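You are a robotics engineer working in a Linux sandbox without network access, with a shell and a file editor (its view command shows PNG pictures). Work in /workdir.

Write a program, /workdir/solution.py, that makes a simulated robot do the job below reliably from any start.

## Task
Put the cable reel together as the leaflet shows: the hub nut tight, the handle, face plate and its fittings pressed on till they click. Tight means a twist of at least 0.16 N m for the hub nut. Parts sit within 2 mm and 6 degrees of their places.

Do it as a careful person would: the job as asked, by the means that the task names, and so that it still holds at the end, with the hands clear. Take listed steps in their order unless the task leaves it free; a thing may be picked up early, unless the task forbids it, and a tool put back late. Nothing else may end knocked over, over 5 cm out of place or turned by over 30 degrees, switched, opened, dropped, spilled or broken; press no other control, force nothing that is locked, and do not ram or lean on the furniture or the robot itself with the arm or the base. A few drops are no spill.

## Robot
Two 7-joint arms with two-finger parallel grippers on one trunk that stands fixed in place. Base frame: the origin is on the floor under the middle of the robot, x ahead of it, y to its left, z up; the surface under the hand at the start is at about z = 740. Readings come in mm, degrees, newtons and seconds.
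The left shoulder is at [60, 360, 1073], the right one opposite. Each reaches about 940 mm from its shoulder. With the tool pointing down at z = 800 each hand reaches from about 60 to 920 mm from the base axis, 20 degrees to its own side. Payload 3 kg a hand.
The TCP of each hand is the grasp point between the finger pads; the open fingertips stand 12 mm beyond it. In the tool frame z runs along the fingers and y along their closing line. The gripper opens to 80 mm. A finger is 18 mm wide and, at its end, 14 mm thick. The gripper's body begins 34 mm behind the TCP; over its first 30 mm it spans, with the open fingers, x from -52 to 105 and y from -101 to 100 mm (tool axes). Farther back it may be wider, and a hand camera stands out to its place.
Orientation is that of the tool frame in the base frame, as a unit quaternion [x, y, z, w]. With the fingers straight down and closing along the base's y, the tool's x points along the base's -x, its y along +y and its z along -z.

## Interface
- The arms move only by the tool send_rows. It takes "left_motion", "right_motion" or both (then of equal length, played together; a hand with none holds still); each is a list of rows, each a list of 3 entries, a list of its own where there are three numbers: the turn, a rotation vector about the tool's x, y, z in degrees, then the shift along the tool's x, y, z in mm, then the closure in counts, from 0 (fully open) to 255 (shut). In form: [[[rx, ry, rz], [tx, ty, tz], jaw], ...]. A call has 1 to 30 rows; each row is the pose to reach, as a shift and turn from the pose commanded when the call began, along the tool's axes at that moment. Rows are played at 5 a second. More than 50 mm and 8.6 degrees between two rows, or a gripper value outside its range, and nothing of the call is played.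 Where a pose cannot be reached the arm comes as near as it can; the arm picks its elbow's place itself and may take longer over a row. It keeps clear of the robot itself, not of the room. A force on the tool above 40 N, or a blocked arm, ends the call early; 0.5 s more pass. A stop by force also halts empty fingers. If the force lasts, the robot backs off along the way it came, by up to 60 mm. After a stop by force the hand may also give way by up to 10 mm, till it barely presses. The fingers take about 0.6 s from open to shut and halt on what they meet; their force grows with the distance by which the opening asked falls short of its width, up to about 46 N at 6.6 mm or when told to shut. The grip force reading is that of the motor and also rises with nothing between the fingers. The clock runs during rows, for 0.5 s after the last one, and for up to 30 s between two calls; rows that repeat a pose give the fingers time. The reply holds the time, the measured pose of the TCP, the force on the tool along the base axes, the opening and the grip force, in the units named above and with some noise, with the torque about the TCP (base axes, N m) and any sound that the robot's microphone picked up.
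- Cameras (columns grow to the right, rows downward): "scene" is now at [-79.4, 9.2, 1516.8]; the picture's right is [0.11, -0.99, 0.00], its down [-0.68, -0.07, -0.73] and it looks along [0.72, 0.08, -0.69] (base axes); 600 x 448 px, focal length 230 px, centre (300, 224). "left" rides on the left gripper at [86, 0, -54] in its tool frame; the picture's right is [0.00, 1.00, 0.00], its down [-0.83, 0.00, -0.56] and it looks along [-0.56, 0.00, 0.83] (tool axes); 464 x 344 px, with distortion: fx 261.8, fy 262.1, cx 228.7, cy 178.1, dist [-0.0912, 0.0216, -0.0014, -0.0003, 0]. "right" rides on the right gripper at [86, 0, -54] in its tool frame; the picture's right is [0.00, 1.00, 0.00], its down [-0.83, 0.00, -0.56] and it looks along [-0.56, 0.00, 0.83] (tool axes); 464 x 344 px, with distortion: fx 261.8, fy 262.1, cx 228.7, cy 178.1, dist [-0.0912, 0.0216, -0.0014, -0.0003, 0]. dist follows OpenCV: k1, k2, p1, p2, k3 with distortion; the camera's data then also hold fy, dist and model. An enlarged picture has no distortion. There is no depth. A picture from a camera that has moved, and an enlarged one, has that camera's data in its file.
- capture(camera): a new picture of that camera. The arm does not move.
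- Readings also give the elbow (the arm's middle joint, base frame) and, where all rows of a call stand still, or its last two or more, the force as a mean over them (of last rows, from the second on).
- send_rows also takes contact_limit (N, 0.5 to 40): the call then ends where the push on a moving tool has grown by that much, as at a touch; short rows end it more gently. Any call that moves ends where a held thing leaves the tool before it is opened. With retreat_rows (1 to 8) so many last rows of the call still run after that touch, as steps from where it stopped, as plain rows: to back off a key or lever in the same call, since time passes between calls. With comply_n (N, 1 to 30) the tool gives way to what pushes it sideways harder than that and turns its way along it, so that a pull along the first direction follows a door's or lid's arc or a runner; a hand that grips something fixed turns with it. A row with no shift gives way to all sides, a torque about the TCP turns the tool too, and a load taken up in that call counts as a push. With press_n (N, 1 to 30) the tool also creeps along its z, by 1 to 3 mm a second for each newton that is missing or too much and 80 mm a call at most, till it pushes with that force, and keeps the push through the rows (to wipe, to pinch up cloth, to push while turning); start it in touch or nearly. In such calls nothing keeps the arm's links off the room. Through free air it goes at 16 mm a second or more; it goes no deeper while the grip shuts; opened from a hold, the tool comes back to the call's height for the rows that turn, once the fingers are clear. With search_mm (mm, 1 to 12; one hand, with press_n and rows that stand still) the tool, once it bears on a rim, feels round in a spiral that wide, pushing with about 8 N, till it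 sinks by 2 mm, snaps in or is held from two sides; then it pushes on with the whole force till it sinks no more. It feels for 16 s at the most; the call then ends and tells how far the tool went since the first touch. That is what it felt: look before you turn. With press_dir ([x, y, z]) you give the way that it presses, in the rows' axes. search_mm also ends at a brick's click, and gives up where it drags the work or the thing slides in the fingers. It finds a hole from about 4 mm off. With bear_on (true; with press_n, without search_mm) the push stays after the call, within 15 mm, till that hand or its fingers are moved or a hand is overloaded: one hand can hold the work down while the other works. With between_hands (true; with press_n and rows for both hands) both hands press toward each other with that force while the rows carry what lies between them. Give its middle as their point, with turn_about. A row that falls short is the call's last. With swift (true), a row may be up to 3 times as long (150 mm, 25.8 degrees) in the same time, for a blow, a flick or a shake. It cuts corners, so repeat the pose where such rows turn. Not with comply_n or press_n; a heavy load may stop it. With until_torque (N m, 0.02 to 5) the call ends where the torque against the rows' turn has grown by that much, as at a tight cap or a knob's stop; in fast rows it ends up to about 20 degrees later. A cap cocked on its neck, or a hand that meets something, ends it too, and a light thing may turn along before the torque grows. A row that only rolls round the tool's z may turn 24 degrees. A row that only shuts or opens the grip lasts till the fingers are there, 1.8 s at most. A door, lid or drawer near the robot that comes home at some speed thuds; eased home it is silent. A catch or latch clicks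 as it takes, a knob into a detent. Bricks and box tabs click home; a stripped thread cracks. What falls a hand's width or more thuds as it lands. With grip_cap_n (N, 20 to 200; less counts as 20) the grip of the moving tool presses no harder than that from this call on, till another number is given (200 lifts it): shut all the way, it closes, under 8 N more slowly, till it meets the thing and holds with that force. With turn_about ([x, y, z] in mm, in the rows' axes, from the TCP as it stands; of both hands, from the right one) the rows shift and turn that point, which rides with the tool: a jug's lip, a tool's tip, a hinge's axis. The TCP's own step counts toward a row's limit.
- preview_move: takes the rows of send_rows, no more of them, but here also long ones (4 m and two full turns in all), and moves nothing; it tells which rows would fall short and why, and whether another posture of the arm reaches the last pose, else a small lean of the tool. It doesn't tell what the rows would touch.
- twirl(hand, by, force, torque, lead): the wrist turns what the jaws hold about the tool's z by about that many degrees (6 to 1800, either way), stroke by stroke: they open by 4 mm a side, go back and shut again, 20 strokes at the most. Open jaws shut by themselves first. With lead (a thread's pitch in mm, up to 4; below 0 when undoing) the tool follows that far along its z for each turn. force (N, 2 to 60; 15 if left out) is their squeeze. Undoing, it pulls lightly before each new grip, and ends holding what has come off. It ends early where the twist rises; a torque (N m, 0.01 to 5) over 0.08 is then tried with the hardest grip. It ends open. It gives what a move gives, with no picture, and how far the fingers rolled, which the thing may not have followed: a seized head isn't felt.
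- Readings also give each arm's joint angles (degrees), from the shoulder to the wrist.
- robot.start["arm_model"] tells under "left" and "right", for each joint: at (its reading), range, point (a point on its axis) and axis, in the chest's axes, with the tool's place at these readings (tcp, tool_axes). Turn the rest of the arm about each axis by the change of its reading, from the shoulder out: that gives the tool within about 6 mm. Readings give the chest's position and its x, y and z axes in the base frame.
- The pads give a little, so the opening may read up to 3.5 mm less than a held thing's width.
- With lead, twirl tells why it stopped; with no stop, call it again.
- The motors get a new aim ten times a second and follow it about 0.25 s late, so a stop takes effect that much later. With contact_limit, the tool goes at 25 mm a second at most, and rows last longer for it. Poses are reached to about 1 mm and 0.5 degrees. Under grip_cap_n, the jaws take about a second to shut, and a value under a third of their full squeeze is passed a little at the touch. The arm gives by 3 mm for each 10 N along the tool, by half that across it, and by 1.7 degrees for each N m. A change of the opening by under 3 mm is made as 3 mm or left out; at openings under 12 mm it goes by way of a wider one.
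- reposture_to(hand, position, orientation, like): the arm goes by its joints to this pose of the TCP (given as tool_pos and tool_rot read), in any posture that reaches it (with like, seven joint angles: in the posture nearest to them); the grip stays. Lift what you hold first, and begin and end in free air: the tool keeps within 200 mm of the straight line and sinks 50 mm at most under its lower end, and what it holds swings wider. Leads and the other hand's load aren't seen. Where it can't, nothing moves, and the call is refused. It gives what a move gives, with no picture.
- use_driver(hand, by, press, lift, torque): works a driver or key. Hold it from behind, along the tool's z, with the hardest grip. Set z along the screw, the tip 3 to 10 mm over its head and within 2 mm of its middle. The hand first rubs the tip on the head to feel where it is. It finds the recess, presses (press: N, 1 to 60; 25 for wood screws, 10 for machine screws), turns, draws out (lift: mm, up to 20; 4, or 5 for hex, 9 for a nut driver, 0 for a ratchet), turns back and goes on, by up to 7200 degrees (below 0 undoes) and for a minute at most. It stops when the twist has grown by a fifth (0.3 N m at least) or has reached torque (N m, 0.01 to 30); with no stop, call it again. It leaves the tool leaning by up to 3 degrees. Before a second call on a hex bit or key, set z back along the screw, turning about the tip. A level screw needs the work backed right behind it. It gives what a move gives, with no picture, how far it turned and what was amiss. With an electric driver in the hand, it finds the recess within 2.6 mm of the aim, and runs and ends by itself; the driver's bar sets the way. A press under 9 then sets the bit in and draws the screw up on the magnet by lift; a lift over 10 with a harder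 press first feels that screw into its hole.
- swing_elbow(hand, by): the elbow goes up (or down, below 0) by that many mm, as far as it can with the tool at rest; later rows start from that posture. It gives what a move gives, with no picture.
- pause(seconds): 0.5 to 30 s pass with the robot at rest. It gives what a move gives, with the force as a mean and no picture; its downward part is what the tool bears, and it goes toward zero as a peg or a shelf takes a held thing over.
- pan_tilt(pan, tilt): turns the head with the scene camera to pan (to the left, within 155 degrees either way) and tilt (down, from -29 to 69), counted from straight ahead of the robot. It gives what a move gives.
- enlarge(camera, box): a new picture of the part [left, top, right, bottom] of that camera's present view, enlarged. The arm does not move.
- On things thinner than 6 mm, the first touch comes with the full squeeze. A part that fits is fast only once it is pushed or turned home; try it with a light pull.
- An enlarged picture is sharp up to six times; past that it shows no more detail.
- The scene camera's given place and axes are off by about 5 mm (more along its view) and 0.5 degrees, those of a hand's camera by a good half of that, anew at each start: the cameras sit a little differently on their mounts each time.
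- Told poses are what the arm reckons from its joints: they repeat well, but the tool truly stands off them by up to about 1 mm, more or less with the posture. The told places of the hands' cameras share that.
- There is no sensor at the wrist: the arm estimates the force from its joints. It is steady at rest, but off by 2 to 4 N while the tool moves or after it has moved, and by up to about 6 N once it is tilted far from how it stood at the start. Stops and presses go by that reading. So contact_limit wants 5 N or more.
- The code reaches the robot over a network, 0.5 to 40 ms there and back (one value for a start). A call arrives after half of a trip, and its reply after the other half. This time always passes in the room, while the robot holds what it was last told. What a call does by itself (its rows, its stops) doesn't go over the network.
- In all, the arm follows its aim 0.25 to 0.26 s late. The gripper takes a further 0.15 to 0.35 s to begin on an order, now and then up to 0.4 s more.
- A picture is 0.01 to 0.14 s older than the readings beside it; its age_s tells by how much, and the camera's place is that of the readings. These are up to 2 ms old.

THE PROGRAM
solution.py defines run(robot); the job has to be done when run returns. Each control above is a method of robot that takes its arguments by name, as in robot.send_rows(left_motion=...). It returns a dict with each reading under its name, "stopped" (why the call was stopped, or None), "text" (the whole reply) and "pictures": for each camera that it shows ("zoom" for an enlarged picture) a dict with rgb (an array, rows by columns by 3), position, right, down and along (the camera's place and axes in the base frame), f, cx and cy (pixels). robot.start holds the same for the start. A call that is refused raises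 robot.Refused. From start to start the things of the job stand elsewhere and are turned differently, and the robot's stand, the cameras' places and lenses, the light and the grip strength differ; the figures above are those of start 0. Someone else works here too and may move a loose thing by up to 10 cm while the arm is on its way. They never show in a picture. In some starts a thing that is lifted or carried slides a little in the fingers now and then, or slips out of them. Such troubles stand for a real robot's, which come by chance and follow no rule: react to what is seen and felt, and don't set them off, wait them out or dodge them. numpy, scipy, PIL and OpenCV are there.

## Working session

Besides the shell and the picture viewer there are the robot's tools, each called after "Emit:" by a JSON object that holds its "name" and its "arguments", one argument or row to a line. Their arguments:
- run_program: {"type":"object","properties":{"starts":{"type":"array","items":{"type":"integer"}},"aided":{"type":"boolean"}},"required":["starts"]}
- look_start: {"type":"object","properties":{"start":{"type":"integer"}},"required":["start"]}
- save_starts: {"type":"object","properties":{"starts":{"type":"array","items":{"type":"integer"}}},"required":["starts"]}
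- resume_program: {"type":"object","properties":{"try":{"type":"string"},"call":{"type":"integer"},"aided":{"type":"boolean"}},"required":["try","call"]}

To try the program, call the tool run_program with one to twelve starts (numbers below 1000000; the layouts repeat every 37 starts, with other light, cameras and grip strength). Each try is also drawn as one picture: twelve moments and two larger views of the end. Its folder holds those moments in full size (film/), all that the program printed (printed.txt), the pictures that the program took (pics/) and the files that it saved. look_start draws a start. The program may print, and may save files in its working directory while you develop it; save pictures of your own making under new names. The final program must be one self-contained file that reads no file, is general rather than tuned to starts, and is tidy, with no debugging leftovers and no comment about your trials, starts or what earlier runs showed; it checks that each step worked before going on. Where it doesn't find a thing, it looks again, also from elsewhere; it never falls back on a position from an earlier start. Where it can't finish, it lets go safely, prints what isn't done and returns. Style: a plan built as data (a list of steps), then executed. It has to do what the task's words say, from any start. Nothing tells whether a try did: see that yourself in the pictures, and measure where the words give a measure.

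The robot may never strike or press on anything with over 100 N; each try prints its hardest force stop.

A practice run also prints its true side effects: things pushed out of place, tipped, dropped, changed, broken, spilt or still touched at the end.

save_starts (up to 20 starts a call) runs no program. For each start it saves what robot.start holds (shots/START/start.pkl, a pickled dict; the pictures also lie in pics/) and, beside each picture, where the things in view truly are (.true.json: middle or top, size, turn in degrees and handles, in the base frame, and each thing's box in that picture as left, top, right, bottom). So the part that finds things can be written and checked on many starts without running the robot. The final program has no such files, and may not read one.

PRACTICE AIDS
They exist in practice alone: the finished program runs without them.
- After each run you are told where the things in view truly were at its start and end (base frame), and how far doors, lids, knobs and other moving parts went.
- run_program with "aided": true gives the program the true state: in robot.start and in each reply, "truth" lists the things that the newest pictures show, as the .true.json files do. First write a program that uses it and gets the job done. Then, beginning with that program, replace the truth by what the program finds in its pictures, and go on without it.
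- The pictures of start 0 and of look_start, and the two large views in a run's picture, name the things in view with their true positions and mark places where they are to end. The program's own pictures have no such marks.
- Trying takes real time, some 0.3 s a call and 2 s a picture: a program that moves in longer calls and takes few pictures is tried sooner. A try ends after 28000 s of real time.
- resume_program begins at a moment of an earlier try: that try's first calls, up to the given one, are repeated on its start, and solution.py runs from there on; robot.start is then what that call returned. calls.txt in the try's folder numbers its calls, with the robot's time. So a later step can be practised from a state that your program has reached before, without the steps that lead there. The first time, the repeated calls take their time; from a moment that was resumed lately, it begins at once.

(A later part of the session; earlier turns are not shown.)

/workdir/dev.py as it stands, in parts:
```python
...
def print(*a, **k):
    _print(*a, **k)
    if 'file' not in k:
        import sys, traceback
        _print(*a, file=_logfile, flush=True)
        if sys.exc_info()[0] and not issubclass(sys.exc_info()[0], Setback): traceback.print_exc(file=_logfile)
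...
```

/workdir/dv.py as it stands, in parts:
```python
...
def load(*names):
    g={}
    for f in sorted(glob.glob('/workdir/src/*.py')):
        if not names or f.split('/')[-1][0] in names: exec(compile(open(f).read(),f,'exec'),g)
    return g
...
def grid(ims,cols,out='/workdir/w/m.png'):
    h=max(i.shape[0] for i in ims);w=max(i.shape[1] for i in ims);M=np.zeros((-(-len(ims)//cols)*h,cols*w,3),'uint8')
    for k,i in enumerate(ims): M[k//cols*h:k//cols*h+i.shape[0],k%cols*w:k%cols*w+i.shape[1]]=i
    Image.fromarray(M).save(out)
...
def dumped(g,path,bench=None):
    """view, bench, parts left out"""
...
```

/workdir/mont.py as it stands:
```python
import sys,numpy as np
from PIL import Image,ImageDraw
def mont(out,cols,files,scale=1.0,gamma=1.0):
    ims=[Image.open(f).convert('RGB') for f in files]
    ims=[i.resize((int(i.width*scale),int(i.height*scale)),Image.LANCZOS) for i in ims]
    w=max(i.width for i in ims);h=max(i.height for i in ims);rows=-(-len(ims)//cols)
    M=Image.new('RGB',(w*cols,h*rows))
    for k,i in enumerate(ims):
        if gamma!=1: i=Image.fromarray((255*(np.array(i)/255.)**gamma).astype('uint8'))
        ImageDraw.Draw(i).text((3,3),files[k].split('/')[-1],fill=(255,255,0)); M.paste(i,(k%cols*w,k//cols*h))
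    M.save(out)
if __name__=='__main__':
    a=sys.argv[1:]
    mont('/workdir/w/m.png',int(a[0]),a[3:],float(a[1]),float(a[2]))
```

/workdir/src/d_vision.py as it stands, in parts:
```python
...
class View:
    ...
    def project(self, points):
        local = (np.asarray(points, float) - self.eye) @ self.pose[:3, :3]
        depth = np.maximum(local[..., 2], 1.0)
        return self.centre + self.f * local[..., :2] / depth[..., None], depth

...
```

Emit:
{"name": "run_program", "arguments": {
  "starts": [8,9,10,12,13,14]
}}

```text
start 8: the program ran to its end; ended at 1209 s after 683 calls; force stops 0; side effects: none; picture: runs/025_start8/film.png
truly, at the start (base frame, mm): reel shell middle [698.0, 64.0, 775.0], turned -2.0 degrees; lead guide middle [456.0, 218.0, 770.0], turned -66.0 degrees; nylon washer middle [431.0, 145.0, 753.0], turned 76.0 degrees; nylon washer middle [473.0, 89.0, 753.0], turned -91.0 degrees; winding drum middle [747.0, 298.0, 768.0], turned -171.0 degrees; carrying handle middle [477.0, 336.0, 758.0], turned -57.0 degrees; hub nut middle [437.0, 6.0, 756.0], turned 24.0 degrees; face plate middle [661.0, -244.0, 762.0], turned -91.0 degrees; socket module middle [458.0, -125.0, 761.0], turned 50.0 degrees; reset cap middle [504.0, -234.0, 754.0], turned 99.0 degrees; pilot lens middle [576.0, -360.0, 754.0], turned 81.0 degrees; winding peg middle [423.0, -380.0, 756.0], turned 138.0 degrees; winding peg middle [513.0, -342.0, 756.0], turned -171.0 degrees; winding peg middle [458.0, -373.0, 756.0], turned 88.0 degrees; grey work board middle [606.0, 7.0, 744.0], turned -91.0 degrees; lifeboat middle [575.0, -530.0, 746.0], turned -90.0 degrees
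truly, at the end (base frame, mm): reel shell middle [652.0, 51.0, 775.0], turned -51.0 degrees; lead guide middle [716.0, -12.0, 779.0], turned 129.0 degrees; nylon washer middle [659.0, 57.0, 762.0], turned -84.0 degrees; winding drum middle [658.0, 57.0, 785.0], turned 167.0 degrees; carrying handle middle [564.0, -21.0, 775.0], turned -50.0 degrees; face plate middle [658.0, 57.0, 810.0], turned -50.0 degrees; socket module middle [658.0, 57.0, 818.0], turned -50.0 degrees; reset cap middle [643.0, 109.0, 820.0], turned -155.0 degrees; pilot lens middle [707.0, 32.0, 820.0], turned -136.0 degrees; winding peg middle [671.0, -15.0, 827.0], turned 174.0 degrees; winding peg middle [715.0, 103.0, 827.0], turned 178.0 degrees; lifeboat middle [575.0, -530.0, 746.0], turned -90.0 degrees; lifeboat middle [575.0, -600.0, 746.0], turned -90.0 degrees; radar mast middle [575.0, -670.0, 758.0], turned -90.0 degrees; cabin block middle [675.0, -535.0, 747.0], turned -90.0 degrees
fit the winding peg: the winding peg doesn't sit in its place
The cable reel is put together.

start 9: the program ran to its end; ended at 1117 s after 626 calls; force stops 0; side effects: none; picture: runs/025_start9/film.png
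truly, at the start (base frame, mm): reel shell middle [651.0, -30.0, 775.0], turned -90.0 degrees; lead guide middle [472.0, 112.0, 770.0], turned 40.0 degrees; nylon washer middle [422.0, 274.0, 753.0], turned 127.0 degrees; nylon washer middle [429.0, -51.0, 753.0], turned 64.0 degrees; winding drum middle [708.0, 221.0, 768.0], turned 19.0 degrees; carrying handle middle [529.0, 340.0, 758.0], turned -77.0 degrees; hub nut middle [426.0, 46.0, 756.0], turned 84.0 degrees; face plate middle [709.0, -294.0, 762.0], turned 173.0 degrees; socket module middle [446.0, -239.0, 761.0], turned 125.0 degrees; reset cap middle [693.0, -164.0, 754.0], turned -80.0 degrees; pilot lens middle [528.0, -429.0, 754.0], turned -35.0 degrees; winding peg middle [408.0, -177.0, 747.0], turned -179.0 degrees; winding peg middle [569.0, -418.0, 756.0], turned 20.0 degrees; winding peg middle [465.0, -456.0, 747.0], turned 135.0 degrees; grey work board middle [600.0, -30.0, 744.0], turned -90.0 degrees; lifeboat middle [575.0, -580.0, 746.0], turned -90.0 degrees
truly, at the end (base frame, mm): reel shell middle [568.0, -11.0, 775.0], turned -93.0 degrees; lead guide middle [572.0, -101.0, 779.0], turned -93.0 degrees; nylon washer middle [577.0, -11.0, 779.0], turned 100.0 degrees; nylon washer middle [578.0, -11.0, 762.0], turned 39.0 degrees; winding drum middle [577.0, -11.0, 785.0], turned -1.0 degrees; carrying handle middle [455.0, -4.0, 775.0], turned -93.0 degrees; hub nut middle [577.0, -11.0, 791.0], turned 53.0 degrees; face plate middle [577.0, -11.0, 810.0], turned -92.0 degrees; socket module middle [577.0, -11.0, 818.0], turned -92.0 degrees; reset cap middle [600.0, 38.0, 820.0], turned 1.0 degrees; winding peg middle [650.0, -14.0, 827.0], turned -78.0 degrees; lifeboat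 middle [575.0, -580.0, 746.0], turned -90.0 degrees; lifeboat middle [575.0, -650.0, 746.0], turned -90.0 degrees; radar mast middle [575.0, -720.0, 758.0], turned -90.0 degrees; cabin block middle [675.0, -585.0, 747.0], turned -90.0 degrees
The cable reel is put together.

start 10: the program ran to its end; ended at 2915 s after 1773 calls; force stops 0; side effects: kit peg0 on the floor; picture: runs/025_start10/film.png
truly, at the start (base frame, mm): reel shell middle [801.0, 170.0, 775.0], turned -90.0 degrees; lead guide middle [635.0, 385.0, 770.0], turned -90.0 degrees; nylon washer middle [615.0, 320.0, 753.0], turned -90.0 degrees; nylon washer middle [639.0, 251.0, 753.0], turned -143.0 degrees; winding drum middle [864.0, 463.0, 768.0], turned -172.0 degrees; carrying handle middle [634.0, 469.0, 758.0], turned -144.0 degrees; hub nut middle [609.0, 144.0, 756.0], turned 65.0 degrees; face plate middle [859.0, -79.0, 762.0], turned -95.0 degrees; socket module middle [630.0, 5.0, 761.0], turned -90.0 degrees; reset cap middle [715.0, 39.0, 754.0], turned -150.0 degrees; pilot lens middle [732.0, -175.0, 754.0], turned 173.0 degrees; winding peg middle [564.0, -89.0, 753.0], turned -177.0 degrees; winding peg middle [610.0, -132.0, 761.0], turned -90.0 degrees; winding peg middle [638.0, -178.0, 756.0], turned 60.0 degrees; grey work board middle [750.0, 170.0, 744.0], turned -90.0 degrees; lifeboat middle [725.0, -380.0, 746.0], turned -90.0 degrees
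truly, at the end (base frame, mm): reel shell middle [678.0, 171.0, 775.0], turned -96.0 degrees; lead guide middle [679.0, 81.0, 779.0], turned -96.0 degrees; nylon washer middle [688.0, 170.0, 779.0], turned -34.0 degrees; nylon washer middle [688.0, 170.0, 762.0], turned -69.0 degrees; winding drum middle [687.0, 170.0, 785.0], turned -34.0 degrees; carrying handle middle [566.0, 183.0, 775.0], turned -96.0 degrees; hub nut middle [688.0, 170.0, 791.0], turned 153.0 degrees; face plate middle [687.0, 170.0, 810.0], turned -93.0 degrees; socket module middle [687.0, 170.0, 818.0], turned -93.0 degrees; reset cap middle [712.0, 219.0, 820.0], turned 5.0 degrees; pilot lens middle [707.0, 119.0, 820.0], turned -74.0 degrees; winding peg middle [760.0, 166.0, 827.0], turned -72.0 degrees; winding peg middle [655.0, 235.0, 827.0], turned -20.0 degrees; radar mast middle [725.0, -520.0, 758.0], turned -90.0 degrees; lifeboat middle [725.0, -450.0, 746.0], turned -90.0 degrees
fit the winding peg: the fingers shut at 0.0 mm on the winding peg, not at 14.0 mm
fit the winding peg: the winding peg isn't to be seen
fit the winding peg: the winding peg isn't to be seen
fit the winding peg: there is no way to take the winding peg to its place
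fit the winding peg: there is no way to take the winding peg to its place
fit the winding peg: there is no way to take the winding peg to its place
fit the winding peg: there is no way to take the winding peg to its place
fit the winding peg: the winding peg isn't to be seen
Not done: fit the winding peg; turn the face plate's label toward the handle; make sure that all clips hold

start 12: the program ran to its end; ended at 1283 s after 768 calls; force stops 0; side effects: none; picture: runs/025_start12/film.png
truly, at the start (base frame, mm): reel shell middle [601.0, 120.0, 775.0], turned -90.0 degrees; lead guide middle [383.0, 341.0, 770.0], turned -78.0 degrees; nylon washer middle [366.0, 493.0, 752.0], turned -82.0 degrees; nylon washer middle [382.0, 158.0, 753.0], turned -109.0 degrees; winding drum middle [607.0, 441.0, 768.0], turned -15.0 degrees; carrying handle middle [407.0, 431.0, 758.0], turned -3.0 degrees; hub nut middle [394.0, -140.0, 756.0], turned -174.0 degrees; face plate middle [623.0, -124.0, 762.0], turned -118.0 degrees; socket module middle [430.0, -45.0, 761.0], turned -90.0 degrees; reset cap middle [465.0, -130.0, 754.0], turned -90.0 degrees; pilot lens middle [465.0, -185.0, 754.0], turned -90.0 degrees; winding peg middle [478.0, -298.0, 747.0], turned 50.0 degrees; winding peg middle [396.0, -303.0, 747.0], turned 143.0 degrees; grey work board middle [550.0, 120.0, 744.0], turned -90.0 degrees; lifeboat middle [525.0, -430.0, 746.0], turned -90.0 degrees; cabin block middle [625.0, -435.0, 747.0], turned -90.0 degrees
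truly, at the end (base frame, mm): reel shell middle [595.0, 118.0, 775.0], turned -93.0 degrees; lead guide middle [599.0, 27.0, 779.0], turned -93.0 degrees; winding drum middle [604.0, 117.0, 785.0], turned 40.0 degrees; carrying handle middle [482.0, 124.0, 775.0], turned -93.0 degrees; face plate middle [604.0, 117.0, 810.0], turned -94.0 degrees; socket module middle [604.0, 117.0, 818.0], turned -94.0 degrees; winding peg middle [677.0, 112.0, 827.0], turned 177.0 degrees; lifeboat middle [525.0, -500.0, 746.0], turned -90.0 degrees; lifeboat middle [525.0, -430.0, 746.0], turned -90.0 degrees; radar mast middle [525.0, -570.0, 758.0], turned -90.0 degrees; cabin block middle [625.0, -435.0, 747.0], turned -90.0 degrees; model hull middle [615.0, -694.0, 802.0], turned -90.0 degrees; long deckhouse middle [720.0, -450.0, 748.0], turned -90.0 degrees; boat deck middle [720.0, -565.0, 747.0], turned -90.0 degrees
fit the winding drum: the fingers shut at 0.0 mm on the winding drum, not at 4.0 mm
tighten the hub nut: the left hand falls short of its aim
tighten the hub nut: the left hand falls short of its aim
tighten the hub nut: the left hand falls short of its aim
tighten the hub nut: the left hand falls short of its aim
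tighten the hub nut: the left hand falls short of its aim
fit the winding peg: the fingers met something over the winding peg
The cable reel is put together.

start 13: the program ran to its end; ended at 1164 s after 624 calls; force stops 0; side effects: none; picture: runs/025_start13/film.png
truly, at the start (base frame, mm): reel shell middle [751.0, 118.0, 775.0], turned -126.0 degrees; lead guide middle [504.0, 222.0, 770.0], turned 0.0 degrees; nylon washer middle [474.0, 325.0, 753.0], turned -127.0 degrees; nylon washer middle [513.0, -28.0, 753.0], turned -109.0 degrees; winding drum middle [743.0, 452.0, 768.0], turned 139.0 degrees; carrying handle middle [562.0, 476.0, 758.0], turned -77.0 degrees; hub nut middle [463.0, 46.0, 753.0], turned 90.0 degrees; face plate middle [710.0, -130.0, 762.0], turned -90.0 degrees; socket module middle [541.0, 65.0, 761.0], turned -117.0 degrees; reset cap middle [584.0, -38.0, 754.0], turned -39.0 degrees; pilot lens middle [514.0, -199.0, 754.0], turned 17.0 degrees; winding peg middle [460.0, -90.0, 751.0], turned 152.0 degrees; winding peg middle [523.0, -165.0, 756.0], turned 22.0 degrees; winding peg middle [504.0, -306.0, 747.0], turned -27.0 degrees; grey work board middle [650.0, 120.0, 744.0], turned -90.0 degrees; lifeboat middle [625.0, -430.0, 746.0], turned -90.0 degrees
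truly, at the end (base frame, mm): reel shell middle [640.0, 197.0, 775.0], turned -124.0 degrees; lead guide middle [598.0, 116.0, 779.0], turned 56.0 degrees; nylon washer middle [648.0, 191.0, 779.0], turned -141.0 degrees; nylon washer middle [648.0, 191.0, 762.0], turned -79.0 degrees; winding drum middle [648.0, 191.0, 785.0], turned 110.0 degrees; carrying handle middle [546.0, 260.0, 775.0], turned -124.0 degrees; hub nut middle [648.0, 191.0, 791.0], turned -26.0 degrees; face plate middle [648.0, 191.0, 810.0], turned -123.0 degrees; socket module middle [648.0, 191.0, 818.0], turned -123.0 degrees; reset cap middle [694.0, 221.0, 820.0], turned 41.0 degrees; winding peg middle [708.0, 151.0, 827.0], turned 39.0 degrees; lifeboat middle [625.0, -500.0, 746.0], turned -90.0 degrees; lifeboat middle [625.0, -430.0, 746.0], turned -90.0 degrees; radar mast middle [625.0, -570.0, 758.0], turned -90.0 degrees; cabin block middle [725.0, -435.0, 747.0], turned -90.0 degrees
The cable reel is put together.

start 14: the program ran to its end; ended at 1156 s after 666 calls; force stops 0; side effects: none; picture: runs/025_start14/film.png
truly, at the start (base frame, mm): reel shell middle [750.0, 170.0, 775.0], turned -90.0 degrees; lead guide middle [522.0, 507.0, 770.0], turned 6.0 degrees; nylon washer middle [563.0, 341.0, 753.0], turned 32.0 degrees; nylon washer middle [565.0, 250.0, 753.0], turned -90.0 degrees; winding drum middle [836.0, 470.0, 768.0], turned 113.0 degrees; carrying handle middle [577.0, 436.0, 758.0], turned 93.0 degrees; hub nut middle [535.0, 115.0, 756.0], turned -152.0 degrees; face plate middle [760.0, -80.0, 762.0], turned -90.0 degrees; socket module middle [559.0, 4.0, 761.0], turned -148.0 degrees; reset cap middle [636.0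, -50.0, 754.0], turned 90.0 degrees; pilot lens middle [556.0, -120.0, 754.0], turned -20.0 degrees; winding peg middle [550.0, -72.0, 756.0], turned -125.0 degrees; winding peg middle [610.0, -254.0, 747.0], turned -34.0 degrees; winding peg middle [575.0, -252.0, 747.0], turned -133.0 degrees; grey work board middle [700.0, 170.0, 744.0], turned -90.0 degrees; lifeboat middle [675.0, -380.0, 746.0], turned -90.0 degrees
truly, at the end (base frame, mm): reel shell middle [629.0, 167.0, 775.0], turned -79.0 degrees; lead guide middle [655.0, 80.0, 779.0], turned 101.0 degrees; nylon washer middle [639.0, 168.0, 762.0], turned 96.0 degrees; nylon washer middle [638.0, 169.0, 779.0], turned -140.0 degrees; winding drum middle [638.0, 169.0, 785.0], turned 48.0 degrees; carrying handle middle [518.0, 146.0, 775.0], turned -79.0 degrees; hub nut middle [639.0, 169.0, 791.0], turned 142.0 degrees; face plate middle [638.0, 169.0, 810.0], turned -78.0 degrees; socket module middle [638.0, 169.0, 818.0], turned -78.0 degrees; reset cap middle [649.0, 223.0, 820.0], turned 53.0 degrees; pilot lens middle [670.0, 125.0, 820.0], turned -34.0 degrees; winding peg middle [710.0, 184.0, 827.0], turned 90.0 degrees; winding peg middle [616.0, 100.0, 827.0], turned -47.0 degrees; winding peg middle [589.0, 223.0, 827.0], turned 117.0 degrees; radar mast middle [675.0, -520.0, 758.0], turned -90.0 degrees; lifeboat middle [675.0, -450.0, 746.0], turned -90.0 degrees
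fit the carrying handle: the fingers met something over the carrying handle
The cable reel is put together.
```

```bash
cd /workdir; grep -n -m1 -A48 "STEP fit the winding peg" runs/025_start10/dev.log | cut -c1-190; grep -n "winding peg" runs/025_start10/dev.log | head -4 | cut -c1-150
```

```text
153:[442 t824] STEP fit the winding peg cpu 79
154-[449 t835]   search winding peg 0.79 [ 610.6 -132.   760.8] tilt 0 head -148 yaw 1 ['v051', 'v052']
155-[449 t835]   inspected winding peg True [ 610.2 -132.7  761.5] [ 610.6 -132.   761.5] tilt 0
156-[449 t835]  take winding peg left price 1.5 last True width 14.0 lean 0 0 [ 610.6 -132.   761.5] [761.  164.2 813.9]
157-[455 t850]   see winding peg  0.85/184 [-1.3 -0.3 -0.2] [-0.  -0.  -4.9] v053
158-[460 t857]   grip 12.9 [ 0.7 -0.1  0.1]
159-[465 t864]   see winding peg held 0.79/105 [ 0.5 -0.1 -0.6] [-0.1  0.2 -0. ] v054
160-[467 t865]   see face plate  0.89/191 [-1.  -0.6 -0.1] [-0. -0.  0.] v055
161-[472 t872]     send_rows l {'contact_limit': 6} stopped in row 5 (left hand): TOUCH  [759.9 163.8 839. ] F [ 0.3 -0.2  1.3] Mz 0.22 gap 12.9
162-[473 t874]     send_rows l {'press_n': 18}   [760.3 163.5 836.5] F [-1.2  0.  17. ] Mz 0.2 gap 12.9
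163-[474 t875]     send_rows l {'press_n': 30}  ['heard: snap'] [760.7 163.6 832. ] F [-2.   0.5 28.8] Mz 0.14 gap 12.9
164-[475 t877]   release winding peg [-0.1 74.5 15.6] [0.6 0.9 4.5]
165-[480 t882]   see winding peg  0.76/184 [-0.2  0.  -0.1] [ 0.1  0.6 -0. ] v056
166-[480 t882] STEP fit the winding peg cpu 85
167-[487 t894]   search winding peg 0.28 [570.1 -85.1 760.4] tilt 81 head 0 yaw 1 ['v057', 'v058']
168-[487 t894]   inspected winding peg False [563.4 -88.7 757.6] [563.4 -88.7 757.6] tilt 90
169-[495 t900]   search winding peg 0.50 [578.5 201.7 756.4] tilt 90 head 171 yaw 168 []
170-[505 t915]   search winding peg 0.40 [590.2 208.7 811.5] tilt 88 head -6 yaw -118 ['v060', 'v061']
171-[505 t915]   inspected winding peg False [578.5 201.7 756.4] [578.5 201.7 756.4] tilt 90
172-[515 t926]   search winding peg 0.49 [579.7  95.7 756.4] tilt 90 head 177 yaw 177 []
173-[522 t939]   search winding peg 0.26 [578.5 105.9 762.1] tilt 89 head 90 yaw 169 ['v063', 'v064']
174-[522 t939]   inspected winding peg False [579.7  95.7 756.4] [579.7  95.7 756.4] tilt 90
175-[532 t952]   search winding peg 0.55 [ 539.9 -263.8  746.9] tilt 94 head -180 yaw 163 []
176-[539 t964]   search winding peg 0.26 [ 545.5 -263.6  742.1] tilt 91 head -87 yaw -164 ['v066', 'v067']
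177-[539 t964]   inspected winding peg False [ 539.9 -263.8  746.9] [ 539.9 -263.8  746.9] tilt 94
178-[549 t975]   search winding peg 0.37 [582.9 540.5 756.5] tilt 90 head 1 yaw 174 []
179-[558 t984]   search winding peg 0.35 [ 564.  -118.4  756.9] tilt 89 head 178 yaw -180 []
180-[567 t993]   search winding peg 0.51 [579.6 186.8 756.4] tilt 90 head -5 yaw 173 []
181-[577 t1009]   search winding peg 0.41 [565.2 175.6 748.7] tilt 86 head 180 yaw 172 ['v071', 'v072']
182-[577 t1009]   inspected winding peg False [579.6 186.8 756.4] [579.6 186.8 756.4] tilt 90
183-[587 t1022]   search winding peg 0.54 [580.3 173.7 756.4] tilt 90 head -4 yaw 174 []
184-[597 t1038]   search winding peg 0.50 [581.  159.5 813.9] tilt 77 head 179 yaw -27 ['v074', 'v075']
185-[597 t1038]   inspected winding peg True [580.3 173.7 756.4] [581.  159.5 813.9] tilt 77
186-[597 t1038]  take winding peg right price 8.2 last False width 14.0 lean 27 50 [581.  159.5 813.9] [621.6 -10.4 750. ]
187-[602 t1049]   see winding peg  0.10/183 [-3.3  0.  -1.6] [ 0.3 -0.9  2. ] v076
188-[608 t1059]   search winding peg 0.39 [584.  166.6 753.9] tilt 101 head -89 yaw -40 ['v077', 'v078']
189-[608 t1059]   inspected winding peg False [581.  159.5 813.9] [581.  159.5 813.9] tilt 77
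190-[616 t1065]   search winding peg 0.36 [581.3 451.8 756.4] tilt 90 head 1 yaw 1 []
191-[625 t1074]   search winding peg 0.42 [536.3 273.3 747.1] tilt 93 head 179 yaw 177 []
192-[634 t1083]   search winding peg 0.48 [581.2 115.3 756.4] tilt 90 head 176 yaw 176 []
193-[641 t1094]   search winding peg 0.32 [575.3 122.  762.6] tilt 85 head -180 yaw -66 ['v082', 'v083']
194-[641 t1094]   inspected winding peg False [581.2 115.3 756.4] [581.2 115.3 756.4] tilt 90
195-[652 t1111]   search winding peg 0.38 [588.3 547.3 756.5] tilt 90 head 1 yaw -6 []
196-[661 t1120]   search winding peg 0.52 [ 559.6 -130.5  755.9] tilt 88 head -0 yaw -169 []
197-[668 t1133]   search winding peg 0.23 [ 550.3 -145.6  746.6] tilt 86 head -180 yaw 121 ['v086', 'v087']
198-[668 t1133]   inspected winding peg False [ 559.6 -130.5  755.9] [ 559.6 -130.5  755.9] tilt 88
199-[678 t1143]   search winding peg 0.48 [580.2 246.  756.5] tilt 90 head -7 yaw -10 []
200-[685 t1154]   search winding peg 0.42 [567.8 236.9 798. ] tilt 161 head -133 yaw 175 ['v089', 'v090']
201-[685 t1154]   inspected winding peg False [580.2 246.  756.5] [580.2 246.  756.5] tilt 90
15:[32 t35]   search winding peg 0.90 [ 610.2 -132.7  761.5] tilt 0 head 133 yaw 0 []
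16:[32 t35]   search winding peg 0.82 [ 638.  -178.6  756.5] tilt 90 head 63 yaw -114 []
17:[32 t35]   search winding peg 0.74 [563.4 -88.7 757.6] tilt 90 head 28 yaw -62 []
153:[442 t824] STEP fit the winding peg cpu 79
```

```bash
cd /workdir && grep -n -m1 -A16 "STEP tighten" runs/025_start12/dev.log | cut -c1-190; grep -n -B14 -A12 "doesn't sit" runs/025_start8/dev.log | cut -c1-190
```

```text
89:[237 t356] STEP tighten the hub nut cpu 61
90-[240 t359]   see reel shell  0.68/631 [ 0.   0.1 -0.1] [ 0.1  0.  -0.7] v037
91-[243 t388]     twirl l {'by': 360}   [609.3 119.4 798.6] F [-0.6  0.6 -0.1] Mz -0.11 gap 48.0
92-tighten the hub nut: the left hand falls short of its aim
93-[255 t407]   see reel shell  0.77/833 [-0.5  0.   0. ] [ 0.  -0.1  0.1] v038
94-[259 t415]   see reel shell  0.70/638 [-0.1 -0.  -0.1] [ 0.  -0.  -0.2] v039
95-[261 t442]     twirl l {'by': 360}   [608.6 119.4 799.2] F [-0.8 -0.6  0.2] Mz -0.12 gap 47.0
96-tighten the hub nut: the left hand falls short of its aim
97-[273 t461]   see reel shell  0.76/827 [-1.  -0.4 -0.4] [-0.1  0.   0.2] v040
98-[277 t468]   see reel shell  0.69/646 [0.1 0.3 0.2] [-0.  -0.  -0.2] v041
99-[281 t497]     twirl l {'by': 360}   [607.2 120.1 798. ] F [ 0.1 -0.5 -0.1] Mz -0.22 gap 47.7
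100-tighten the hub nut: the left hand falls short of its aim
101-[293 t515]   see reel shell  0.78/821 [-3.  -0.7 -0.1] [-0.   0.  -0.2] v042
102-[297 t523]   see reel shell  0.69/635 [0.3 0.  0.2] [ 0.  -0.  -0.1] v043
103-[301 t552]     twirl l {'by': 360}   [604.3 120.4 797.8] F [-0.9 -1.  -0.9] Mz -0.17 gap 48.4
104-tighten the hub nut: the left hand falls short of its aim
105-[313 t571]   see reel shell  0.78/820 [-2.4 -1.  -0.2] [-0.  -0.  -0.8] v044
163-[470 t871]   see winding peg held 0.66/104 [ 0.1  0.  -0. ] [-0.2 -0.   0. ] v058
164-[472 t872]   see face plate  0.69/184 [ 0.8  0.2 -0.2] [ 0. -0. -0.] v059
165-[474 t876]     send_rows r {'contact_limit': 6} stopped in row 5 (right hand): TOUCH  [712.2 105.6 842.1] F [ 2.4 -0.2  1.9] Mz 0.2 gap 12.8
166-[475 t878]     send_rows r {'press_n': 10}   [711.6 105.6 841.8] F [ 2.1 -1.1 10.4] Mz 0.18 gap 12.8
167-[477 t881]     send_rows r {'contact_limit': 6} stopped in row 4 (right hand): TOUCH  [711.6 105.6 841.9] F [ 2.5 -0.2  1.9] Mz 0.17 gap 12.8
168-[478 t886]     send_rows r {'press_n': 10, 'search_mm': 3} stopped in row 4 (right hand): it sank and bears again, or is held from two sides  [708.1 108.4 834.3] F [ 2.2 -0.7  3.2] Mz 0.
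169-[480 t889]     send_rows r {'press_n': 18}   [708.  108.5 834. ] F [ 2.6 -0.4 18. ] Mz 0.06 gap 12.8
170-[481 t891]     send_rows r {'press_n': 30}   [707.9 108.6 833.8] F [ 3.8 -0.6 28.6] Mz 0.2 gap 12.8
171-[482 t892]   release winding peg [-5.1 69.6 16.9] [ 2.2 -0.7  3.6]
172-[487 t898]   see winding peg  0.55/153 [-3.1  1.  -2.1] [ 0.9 -0.8  0. ] v060
173-[490 t902]   see face plate  0.67/727 [ 1.   0.9 -0.8] [-0.   0.1 -6.5] v061
174-[493 t906]   see winding peg  0.43/180 [-12.    5.    2.2] [-0.2 -1.  -0. ] v062
175-[496 t909]   see face plate  0.65/689 [0.2 0.2 0.1] [-0.   0.1  0. ] v063
176-[499 t914]   see winding peg  0.73/183 [-11.4   4.7   1.2] [-0.1 -0.3  0. ] v064
177:fit the winding peg: the winding peg doesn't sit in its place
178-[503 t924]   see face plate  0.66/742 [-0.1 -0.1  0.1] [ 0.   0.  -0.1] v065
179-[509 t933]   search winding peg 0.62 [708.  105.5 826.4] tilt 0 head 139 yaw 8 ['v066', 'v067']
180-[509 t933]   inspected winding peg True [707.6 105.2 826.2] [708.  105.5 826.4] tilt 0
181-[509 t933]  take winding peg left price 1.5 last True width 14.0 lean 0 0 [708.  105.5 826.4] [718.9 100.3 813.1]
182-[514 t945]   see winding peg  0.68/184 [-0.3  0.3  0.1] [0.1 0.  1.6] v068
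183-[519 t952]   grip 12.8 [ 0.7 -0.2  0.9]
184-[523 t956]   see winding peg held 0.59/106 [ 0.3 -0.1 -0. ] [0.1 0.3 0. ] v069
185-[525 t957]   see face plate  0.68/216 [ 0.  -0.1  0.2] [ 0.   0.  -0.5] v070
186-[530 t964]     send_rows l {'contact_limit': 6} stopped in row 4 (left hand): TOUCH  [719.5 100.1 839.1] F [-0.8 -0.2  1.2] Mz 0.1 gap 12.8
187-[531 t966]     send_rows l {'press_n': 18}   [720.2  99.7 836.5] F [ 0.   1.4 17.8] Mz 0.08 gap 12.8
188-[532 t967]     send_rows l {'press_n': 30}  ['heard: snap'] [720.4  99.5 831.8] F [-3.   0.2 28.4] Mz 0.21 gap 12.8
189-[533 t969]   release winding peg [-1.2 73.2 16.3] [ 2.9 -2.3  4. ]
```

```bash
cd /workdir && awk '$1>=240 && $1<=252' runs/025_start12/calls.log | cut -c1-200; cd runs/025_start10; python ../../mont.py 4 0.7 1 v057* v058* v074* v075* ../025_start8/v059* ../025_start8/v060* ../025_start8/v061* ../025_start8/v064*
```

```text
241 363.0 send_rows l    [609.4 120.  799.7] F [-0.7  1.  -0.8] Mz -0.15 gap 42.6 elbow [ 298.   302.9 1288.8] q [  9  34  14 115 -15  32 -36] 9
242 363.9 send_rows l    [609.4 120.1 799.8] F [-1.   0.4 -1.1] Mz -0.15 gap 42.6 elbow [ 298.   302.9 1288.8] q [  9  34  15 115 -15  32 -36] 2
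243 387.5 twirl l {'by': 360}   [609.3 119.4 798.6] F [-0.6  0.6 -0.1] Mz -0.11 gap 48.0 elbow [ 332.1  400.  1250. ] q [ -21   46   45  112  -49   43 -196] 0
244 389.3 send_rows l    [609.6 119.2 798.9] F [ 0.5 -1.3 -0.3] Mz 0.02 gap 42.0 elbow [ 349.9  498.9 1128.1] q [ -40   76   73  110  -82   70 -209] 20
245 390.0 send_rows l    [609.7 119.3 798.7] F [-0.1 -0.9 -1.3] Mz 0.02 gap 42.0 elbow [ 349.8  507.2 1103.9] q [ -41   81   76  109  -86   74 -208] 7
246 390.9 send_rows l    [609.3 119.5 798.3] F [ 0.8  0.  -0.1] Mz 0.02 gap 42.0 elbow [ 348.1  512.9 1079. ] q [ -42   86   80  109  -90   79 -209] 20
247 391.7 send_rows l    [609.2 119.4 798.3] F [ 0.8  0.  -0.3] Mz 0.02 gap 42.0 elbow [ 347.8  512.9 1080.1] q [ -42   86   80  109  -90   79 -209] 4
248 393.6 send_rows l    [609.  119.6 860.1] F [-1.1 -1.5 -1.7] Mz 0.02 gap 42.0 elbow [ 345.   519.  1079.1] q [ -44   88   88  110  -89   88 -209] 7
249 395.1 send_rows l    [608.9 119.2 919.9] F [ 1.8 -0.4 -0.4] Mz -0.11 gap 42.0 elbow [ 347.1  516.1 1070.8] q [ -43   92   98  110  -90   98 -209] 20
250 395.9 send_rows l    [607.9 119.1 919.8] F [ 1.8 -0.1 -0.5] Mz -0.07 gap 42.0 elbow [ 347.1  516.1 1070.8] q [ -43   92   98  110  -90   98 -209] 4
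251 402.0 reposture_to l    [ 400.2  480.  1049.6] F [0.  0.8 0.1] Mz 0.06 gap 42.0 elbow [ -65.1  451.1 1361. ] q [ 18 -39 -35 152 -24  64 -39] 0
252 402.8 reposture_to r    [ 400.4 -480.3 1049.9] F [1.2 0.2 1.4] Mz 0.01 gap 60.1 elbow [ -66.  -448.8 1360.9] q [ 18 -39 -35 152 -24  63 -40] 0
```

View /workdir/w/m.png

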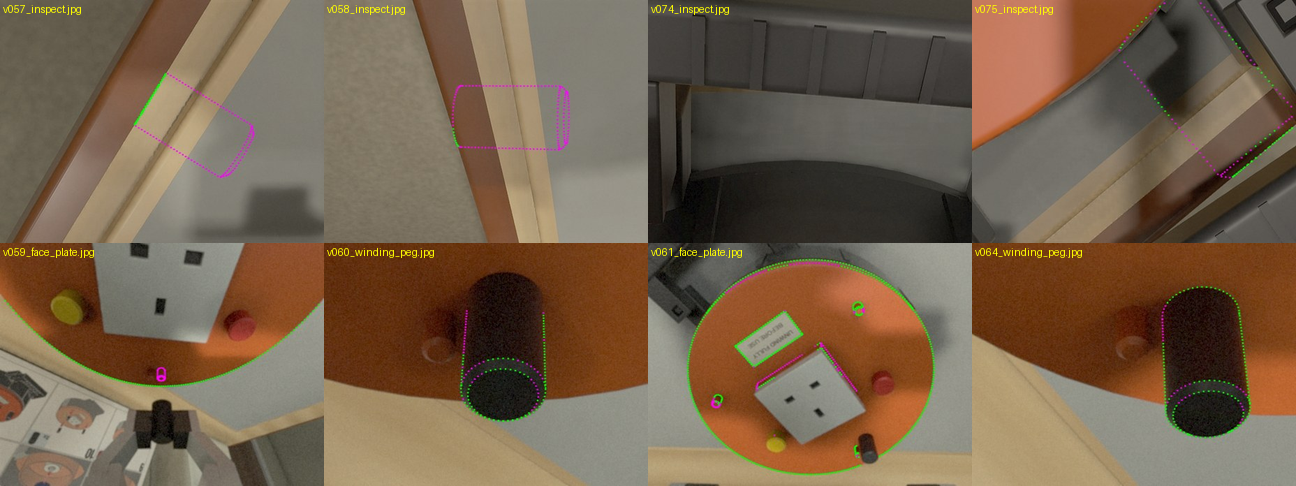

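```bash
cd /workdir && cat > t1.py <<'E'
from dv import *
g=load(); globals().update(g); np.set_printoptions(suppress=True,precision=2,linewidth=200)
P=np.array([564,-89,753.]); ims=[]
for f in sorted(glob.glob('runs/025_start10/d0[0-4]*.pkl'))+sorted(glob.glob('runs/018_start10/d*.pkl')):
    v=dumped(g,f)[0]; px,d=v.project(P)
    if (px>5).all() and (px<v.size-5).all() and d>30:
        R=int(35*v.f/d); c=cv2.resize(cv2.getRectSubPix(np.clip(v.rgb,0,255).astype('uint8'),(2*R,2*R),tuple(map(float,px))),(220,220),interpolation=cv2.INTER_CUBIC)
        c=(255*(c/255.)**.6).astype('uint8'); cv2.putText(c,f[-14:-4],(2,12),0,.45,(255,255,0)); ims.append(c)
grid(ims,6)
E
python t1.py; grep STEP runs/025_start10/dev.log | head -16; grep -n "take \|better" runs/025_start10/dev.log | head -14 | cut -c1-160; ls runs/025_start10/film
```

```text
[0 t0] STEP find the parts cpu 0
[32 t35] STEP bring the shell within reach cpu 47
[51 t98] STEP fit the carrying handle cpu 52
[84 t144] STEP fit the lead guide cpu 53
[106 t175] STEP fit the nylon washer cpu 55
[129 t205] STEP fit the winding drum cpu 56
[154 t241] STEP fit the nylon washer cpu 58
[180 t272] STEP fit the hub nut cpu 59
[206 t307] STEP tighten the hub nut cpu 62
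[305 t601] STEP bring the shell within reach cpu 64
[322 t632] STEP fit the face plate cpu 69
[349 t680] STEP fit the socket module cpu 74
[382 t733] STEP fit the reset cap cpu 76
[412 t777] STEP fit the pilot lens cpu 77
[442 t824] STEP fit the winding peg cpu 79
[480 t882] STEP fit the winding peg cpu 85
20:[37 t74]  better [809.7 169. ] ('reel shell', 'left', np.float64(0.0), array([789.7, 289. ]), -60)
25:[51 t98]  take carrying handle left price 0.6 last True width 15.7 lean 10 10 [634.3 467.7 758. ] [730.6 398.9 765.9]
37:[84 t144]  take lead guide left price 0.1 last True width 17 lean 0 0 [634.4 384.  770.8] [706.  248.2 758.8]
45:[106 t175]  take nylon washer left price 0.1 last True width 36 lean 0 0 [638.6 249.3 753.5] [785.6 289.7 765. ]
53:[129 t205]  take winding drum left price 0.3 last True width 4 lean 0 0 [862.9 461.8 767.9] [785.4 289.6 766.6]
62:[154 t241]  take nylon washer left price 0.5 last True width 36 lean 0 0 [614.2 319.2 753.5] [785.1 289.7 775.1]
70:[180 t272]  take hub nut left price 0.1 last True width 31.2 lean 0 0 [608.2 142.7 756.7] [785.5 289.8 790.3]
105:[308 t606]  better [786.7 289.9] ('reel shell', 'left', np.float64(0.0), array([686.7, 169.9]), 60)
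110:[322 t632]  take face plate right price 9.3 last True width 58.5 lean 30 30 [860.3 -79.8 761.5] [687.9 169.9 796.8]
120:[349 t680]  take socket module left price 1.6 last True width 58.9 lean 0 0 [630.2   4.5 761.5] [688.6 169.9 806. ]
132:[382 t733]  take reset cap left price 1.3 last True width 16.0 lean 10 10 [713.8  38.3 755. ] [714.1 216.3 814.2]
143:[412 t777]  take pilot lens right price 3.6 last True width 16.0 lean 10 10 [ 731.7 -175.6  755. ] [703.  116.1 814.4]
156:[449 t835]  take winding peg left price 1.5 last True width 14.0 lean 0 0 [ 610.6 -132.   761.5] [761.  164.2 813.9]
186:[597 t1038]  take winding peg right price 8.2 last False width 14.0 lean 27 50 [581.  159.5 813.9] [621.6 -10.4 750. ]
00_0s.png
01_79s.png
02_149s.png
03_235s.png
04_410s.png
05_664s.png
06_1016s.png
07_1252s.png
08_1545s.png
09_1910s.png
10_2482s.png
11_2915s.png
```

View /workdir/w/m.png

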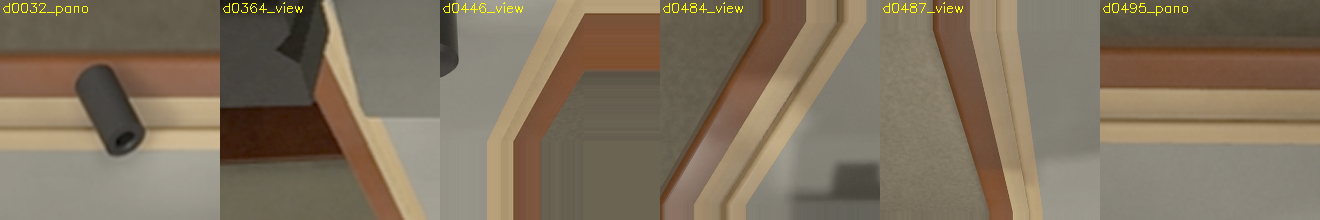

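```bash
cd /workdir && grep -n "heard" runs/025_start10/calls.log | cut -c1-200 | head -12; grep -h -o "heard[^']*" runs/02*/calls.log | sort | uniq -c; python - <<'E'
from PIL import Image
import glob,json,numpy as np
from dv import *
fs=sorted(glob.glob('runs/025_start10/film/*.png'))[:7]; print(Image.open(fs[0]).size)
grid([np.array(Image.open(f).convert('RGB').crop((200,130,420,300)).resize((330,255),Image.BICUBIC)) for f in fs],4)
E
```

```text
58:82 140.8 send_rows l {'press_n': 30}  ['heard: snap'] [737.7 384.8 796.2] F [ 0.8  1.  29.7] Mz -0.08 gap 76.2 elbow [ 340.1  356.2 1241. ] q [  2  44  -5  95   6  41 -68] 6
168:213 376.8 twirl l {'by': 360}  ['heard: thud'] [785.7 289.3 798.3] F [0.6 1.2 0.4] Mz -0.05 gap 47.2 elbow [ 360.  343. 1200.] q [  2  52   5  80  -5  48 -45] 0
291:343 671.7 send_rows r {'press_n': 30}  ['heard: snap'] [687.  170.7 829.3] F [ 0.2 -1.7 27.7] Mz -0.03 gap 58.4 elbow [ 287.9 -140.9 1155.8] q [  45   61   -3   66  -34   38 -106] 6
323:380 729.7 send_rows l {'press_n': 30}  ['heard: snap'] [687.6 167.8 842.4] F [-1.5  0.8 29.4] Mz -0.04 gap 28.1 elbow [ 272.   197.1 1260.7] q [ 48  42 -34 101  31  47  -7] 6
346:406 769.1 send_rows l {'press_n': 30}  ['heard: snap'] [715.3 218.3 830.4] F [-1.2  0.4 29.4] Mz 0.0 gap 14.5 elbow [ 301.   208.1 1232.8] q [ 43  49 -39  94  48  57  51] 6
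372:436 816.2 send_rows r {'press_n': 18}  ['heard: snap'] [707.1 117.2 828.5] F [-1.4  1.  16.5] Mz -0.07 gap 14.5 elbow [ 332.1 -192.  1143. ] q [ 29  63  11  58  -2  53 -51] 6
404:474 875.2 send_rows l {'press_n': 30}  ['heard: snap'] [760.7 163.6 832. ] F [-2.   0.5 28.8] Mz 0.14 gap 12.9 elbow [ 329.9  248.1 1218.9] q [ 26  49 -14  82  15  50 -12] 6
670:918 1538.1 send_rows l {'press_n': 30}  ['heard: snap'] [655.7 236.1 832.9] F [-1.6  0.9 28.9] Mz 0.26 gap 12.9 elbow [ 293.1  357.  1300.9] q [ -5  31  17 114 -14  35  17] 6
      1 heard: pop
    111 heard: snap
      1 heard: thud
(640, 400)
```

View /workdir/w/m.png

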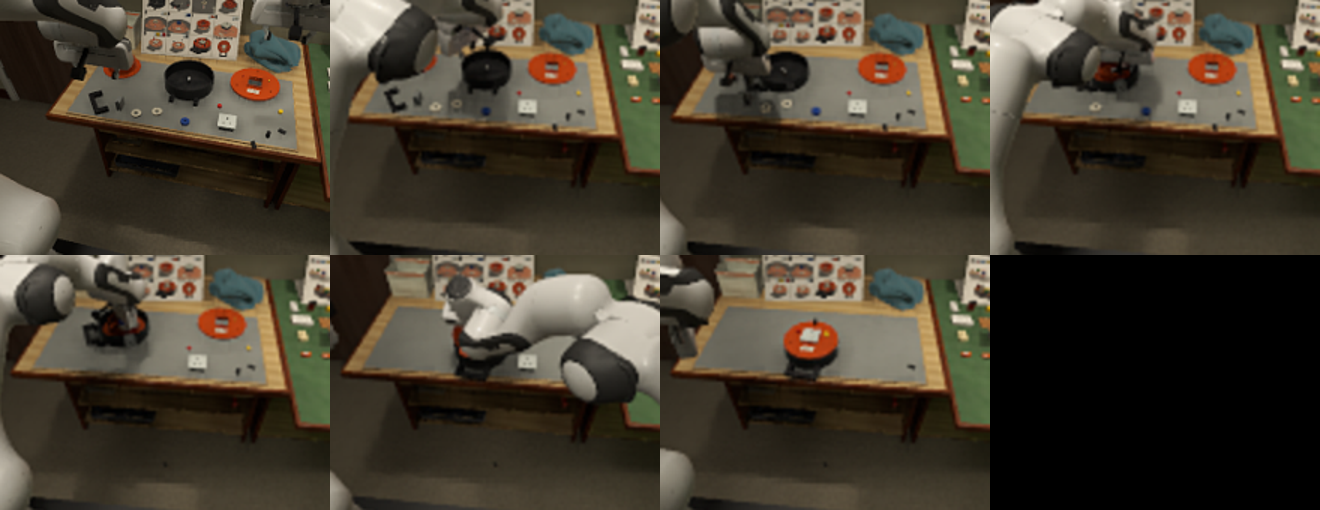

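```bash
cd /workdir && for r in runs/025_start{8,9,12,13} runs/024_start6; do echo $r; grep " twirl " $r/calls.log | sed 's/.*q \[/[/' | tr -s ' ' | tr '\n' ' '; echo; done; grep -n -B3 -A3 "met something" runs/025_start12/dev.log runs/025_start14/dev.log | cut -c1-190
```

```text
runs/025_start8
[ 21 43 7 97 -7 41 -38] 0 [ 18 43 10 98 -10 41 -36] 0 [ -8 53 41 95 -45 49 -197] 0 [ -9 53 42 96 -45 49 -196] 0 [ -9 53 42 96 -45 50 -196] 0 [ 1 48 30 96 -31 45 -122] 0 
runs/025_start9
[ 22 45 7 94 -7 41 -36] 0 [ 19 46 11 93 -11 42 -34] 0 [ 18 46 12 94 -14 42 -32] 0 [ 16 46 14 93 -14 43 -32] 0 [ 16 46 14 93 -15 43 -32] 0 [ 15 46 16 94 -16 42 -36] 0 
runs/025_start12
[ -21 46 45 112 -49 43 -196] 0 [ -20 46 45 112 -48 43 -196] 0 [ -20 46 44 113 -48 43 -196] 0 [ -21 46 45 113 -49 42 -196] 0 [ -21 46 46 114 -49 42 -197] 0 [ -6 38 30 116 -32 34 -108] 0 
runs/025_start13
[ 27 63 14 62 -15 57 -44] 0 [ 27 62 15 63 -16 56 -43] 0 [ 27 63 15 62 -16 58 -44] 0 [ 26 63 15 62 -16 58 -43] 0 [ 26 62 15 63 -16 56 -43] 0 [ 26 63 16 62 -16 58 -46] 0 
runs/024_start6
[ -14 58 43 87 -46 53 -196] 0 [ 10 48 12 90 -12 44 -34] 0 [ -12 57 40 88 -44 52 -197] 0 [ 12 47 10 90 -10 43 -34] 0 [ 12 48 10 90 -10 44 -35] 0 [ -3 51 28 89 -30 47 -126] 0 
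runs/025_start12/dev.log-223-[681 t1144]  take winding peg right price 15.6 last False width 14.0 lean 40 40 [ 477.6 -297.9  747. ] [ 441.1 -191.3  751.5]
runs/025_start12/dev.log-224-[687 t1159]   see winding peg  0.86/129 [0.  0.6 0.1] [-0.   0.  -0.1] v086
runs/025_start12/dev.log-225-[689 t1162]     send_rows r {'contact_limit': 7} stopped in row 7 (right hand): TOUCH  [ 479.  -295.6  763.8] F [ 1.9 -0.4 -0.8] Mz 0.13 gap 22.0
runs/025_start12/dev.log:226:fit the winding peg: the fingers met something over the winding peg
runs/025_start12/dev.log-227-[695 t1174]   see face plate  0.81/654 [0.6 0.4 0.3] [-0.   0.1 -0.1] v087
runs/025_start12/dev.log-228-[702 t1186]   search winding peg 0.75 [ 478.4 -297.6  747. ] tilt 90 head 50 yaw -15 ['v088', 'v089']
runs/025_start12/dev.log-229-[702 t1186]   inspected winding peg True [ 477.6 -297.3  747.1] [ 478.4 -297.6  747. ] tilt 90
--
runs/025_start14/dev.log-22-[35 t67]  take carrying handle left price 2.3 last True width 15.7 lean 10 10 [577.5 435.8 757.9] [637.9 170.4 765.7]
runs/025_start14/dev.log-23-[42 t82]   see carrying handle  0.59/447 [-0.8  0.4  0.2] [ 0.1  0.  -0.1] v004
runs/025_start14/dev.log-24-[45 t86]     send_rows l {'contact_limit': 7} stopped in row 4 (left hand): TOUCH  [594.3 438.2 780.8] F [ 0.8  2.9 -1.1] Mz -0.2 gap 24.0
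runs/025_start14/dev.log:25:fit the carrying handle: the fingers met something over the carrying handle
runs/025_start14/dev.log-26-[53 t101]   see reel shell  0.61/1273 [ 0.3 -1.7  0.8] [-0.1 -0.1 -0.2] v005
runs/025_start14/dev.log-27-[60 t111]   search carrying handle 0.19 [572.8 432.3 759.5] tilt 2 head -31 yaw 178 ['v006', 'v007']
runs/025_start14/dev.log-28-[60 t111]   inspected carrying handle False [576.7 436.3 758.1] [576.7 436.3 758.1] tilt 0
```

```bash
cd /workdir && sed -n 219,240p runs/025_start12/dev.log | cut -c1-190; python mont.py 4 0.7 1 runs/025_start12/v08{4,5,6}* runs/025_start12/v090*
```

```text
[674 t1133]   see winding peg  0.83/157 [-0.2 -0.4 -0.4] [ 0.4  0.1 -0. ] v083
[674 t1133] STEP fit the winding peg cpu 110
[681 t1144]   search winding peg 0.71 [ 477.6 -297.9  746.8] tilt 90 head 50 yaw -56 ['v084', 'v085']
[681 t1144]   inspected winding peg True [ 476.6 -297.   748.1] [ 477.6 -297.9  747. ] tilt 90
[681 t1144]  take winding peg right price 15.6 last False width 14.0 lean 40 40 [ 477.6 -297.9  747. ] [ 441.1 -191.3  751.5]
[687 t1159]   see winding peg  0.86/129 [0.  0.6 0.1] [-0.   0.  -0.1] v086
[689 t1162]     send_rows r {'contact_limit': 7} stopped in row 7 (right hand): TOUCH  [ 479.  -295.6  763.8] F [ 1.9 -0.4 -0.8] Mz 0.13 gap 22.0
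fit the winding peg: the fingers met something over the winding peg
[695 t1174]   see face plate  0.81/654 [0.6 0.4 0.3] [-0.   0.1 -0.1] v087
[702 t1186]   search winding peg 0.75 [ 478.4 -297.6  747. ] tilt 90 head 50 yaw -15 ['v088', 'v089']
[702 t1186]   inspected winding peg True [ 477.6 -297.3  747.1] [ 478.4 -297.6  747. ] tilt 90
[702 t1186]  take winding peg right price 55.9 last False width 14.0 lean 40 40 [ 478.4 -297.6  747. ] [ 490.2 -105.3  757. ]
[705 t1193]   see winding peg  0.86/129 [-0.8  0.3  0.1] [-0.   0.  -0.1] v090
[708 t1198]   grip 12.7 [ 1.3 -0.3  1.1]
[713 t1204]   see winding peg held 0.82/139 [0.2 0.1 0.5] [ 0.1 -0.2 -0.7] v091
[714 t1206]   release winding peg [500.6 -99.3 757.2] [2.3 0.2 0.5]
[716 t1208]  take winding peg right price 9.3 last False width 14.0 lean 50 30 [500.6 -99.3 756.5] [ 570.6 -111.4  751.5]
[720 t1213]   see winding peg  0.87/160 [-1.1  1.4  0. ] [-0.   0.   0.2] v092
[725 t1221]   grip 12.7 [ 1.3 -0.5 -1.9]
[731 t1230]   see winding peg held 0.90/129 [-0.1 -0.8  0.4] [ 0.3  0.1 -0. ] v093
[732 t1232]   release winding peg [ 570.7 -110.6  763.3] [1.3 0.2 4.2]
[734 t1234]  take winding peg right price 0.3 last True width 14.0 lean 0 0 [ 570.8 -110.5  761.5] [564.1  55.7 814.6]
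```

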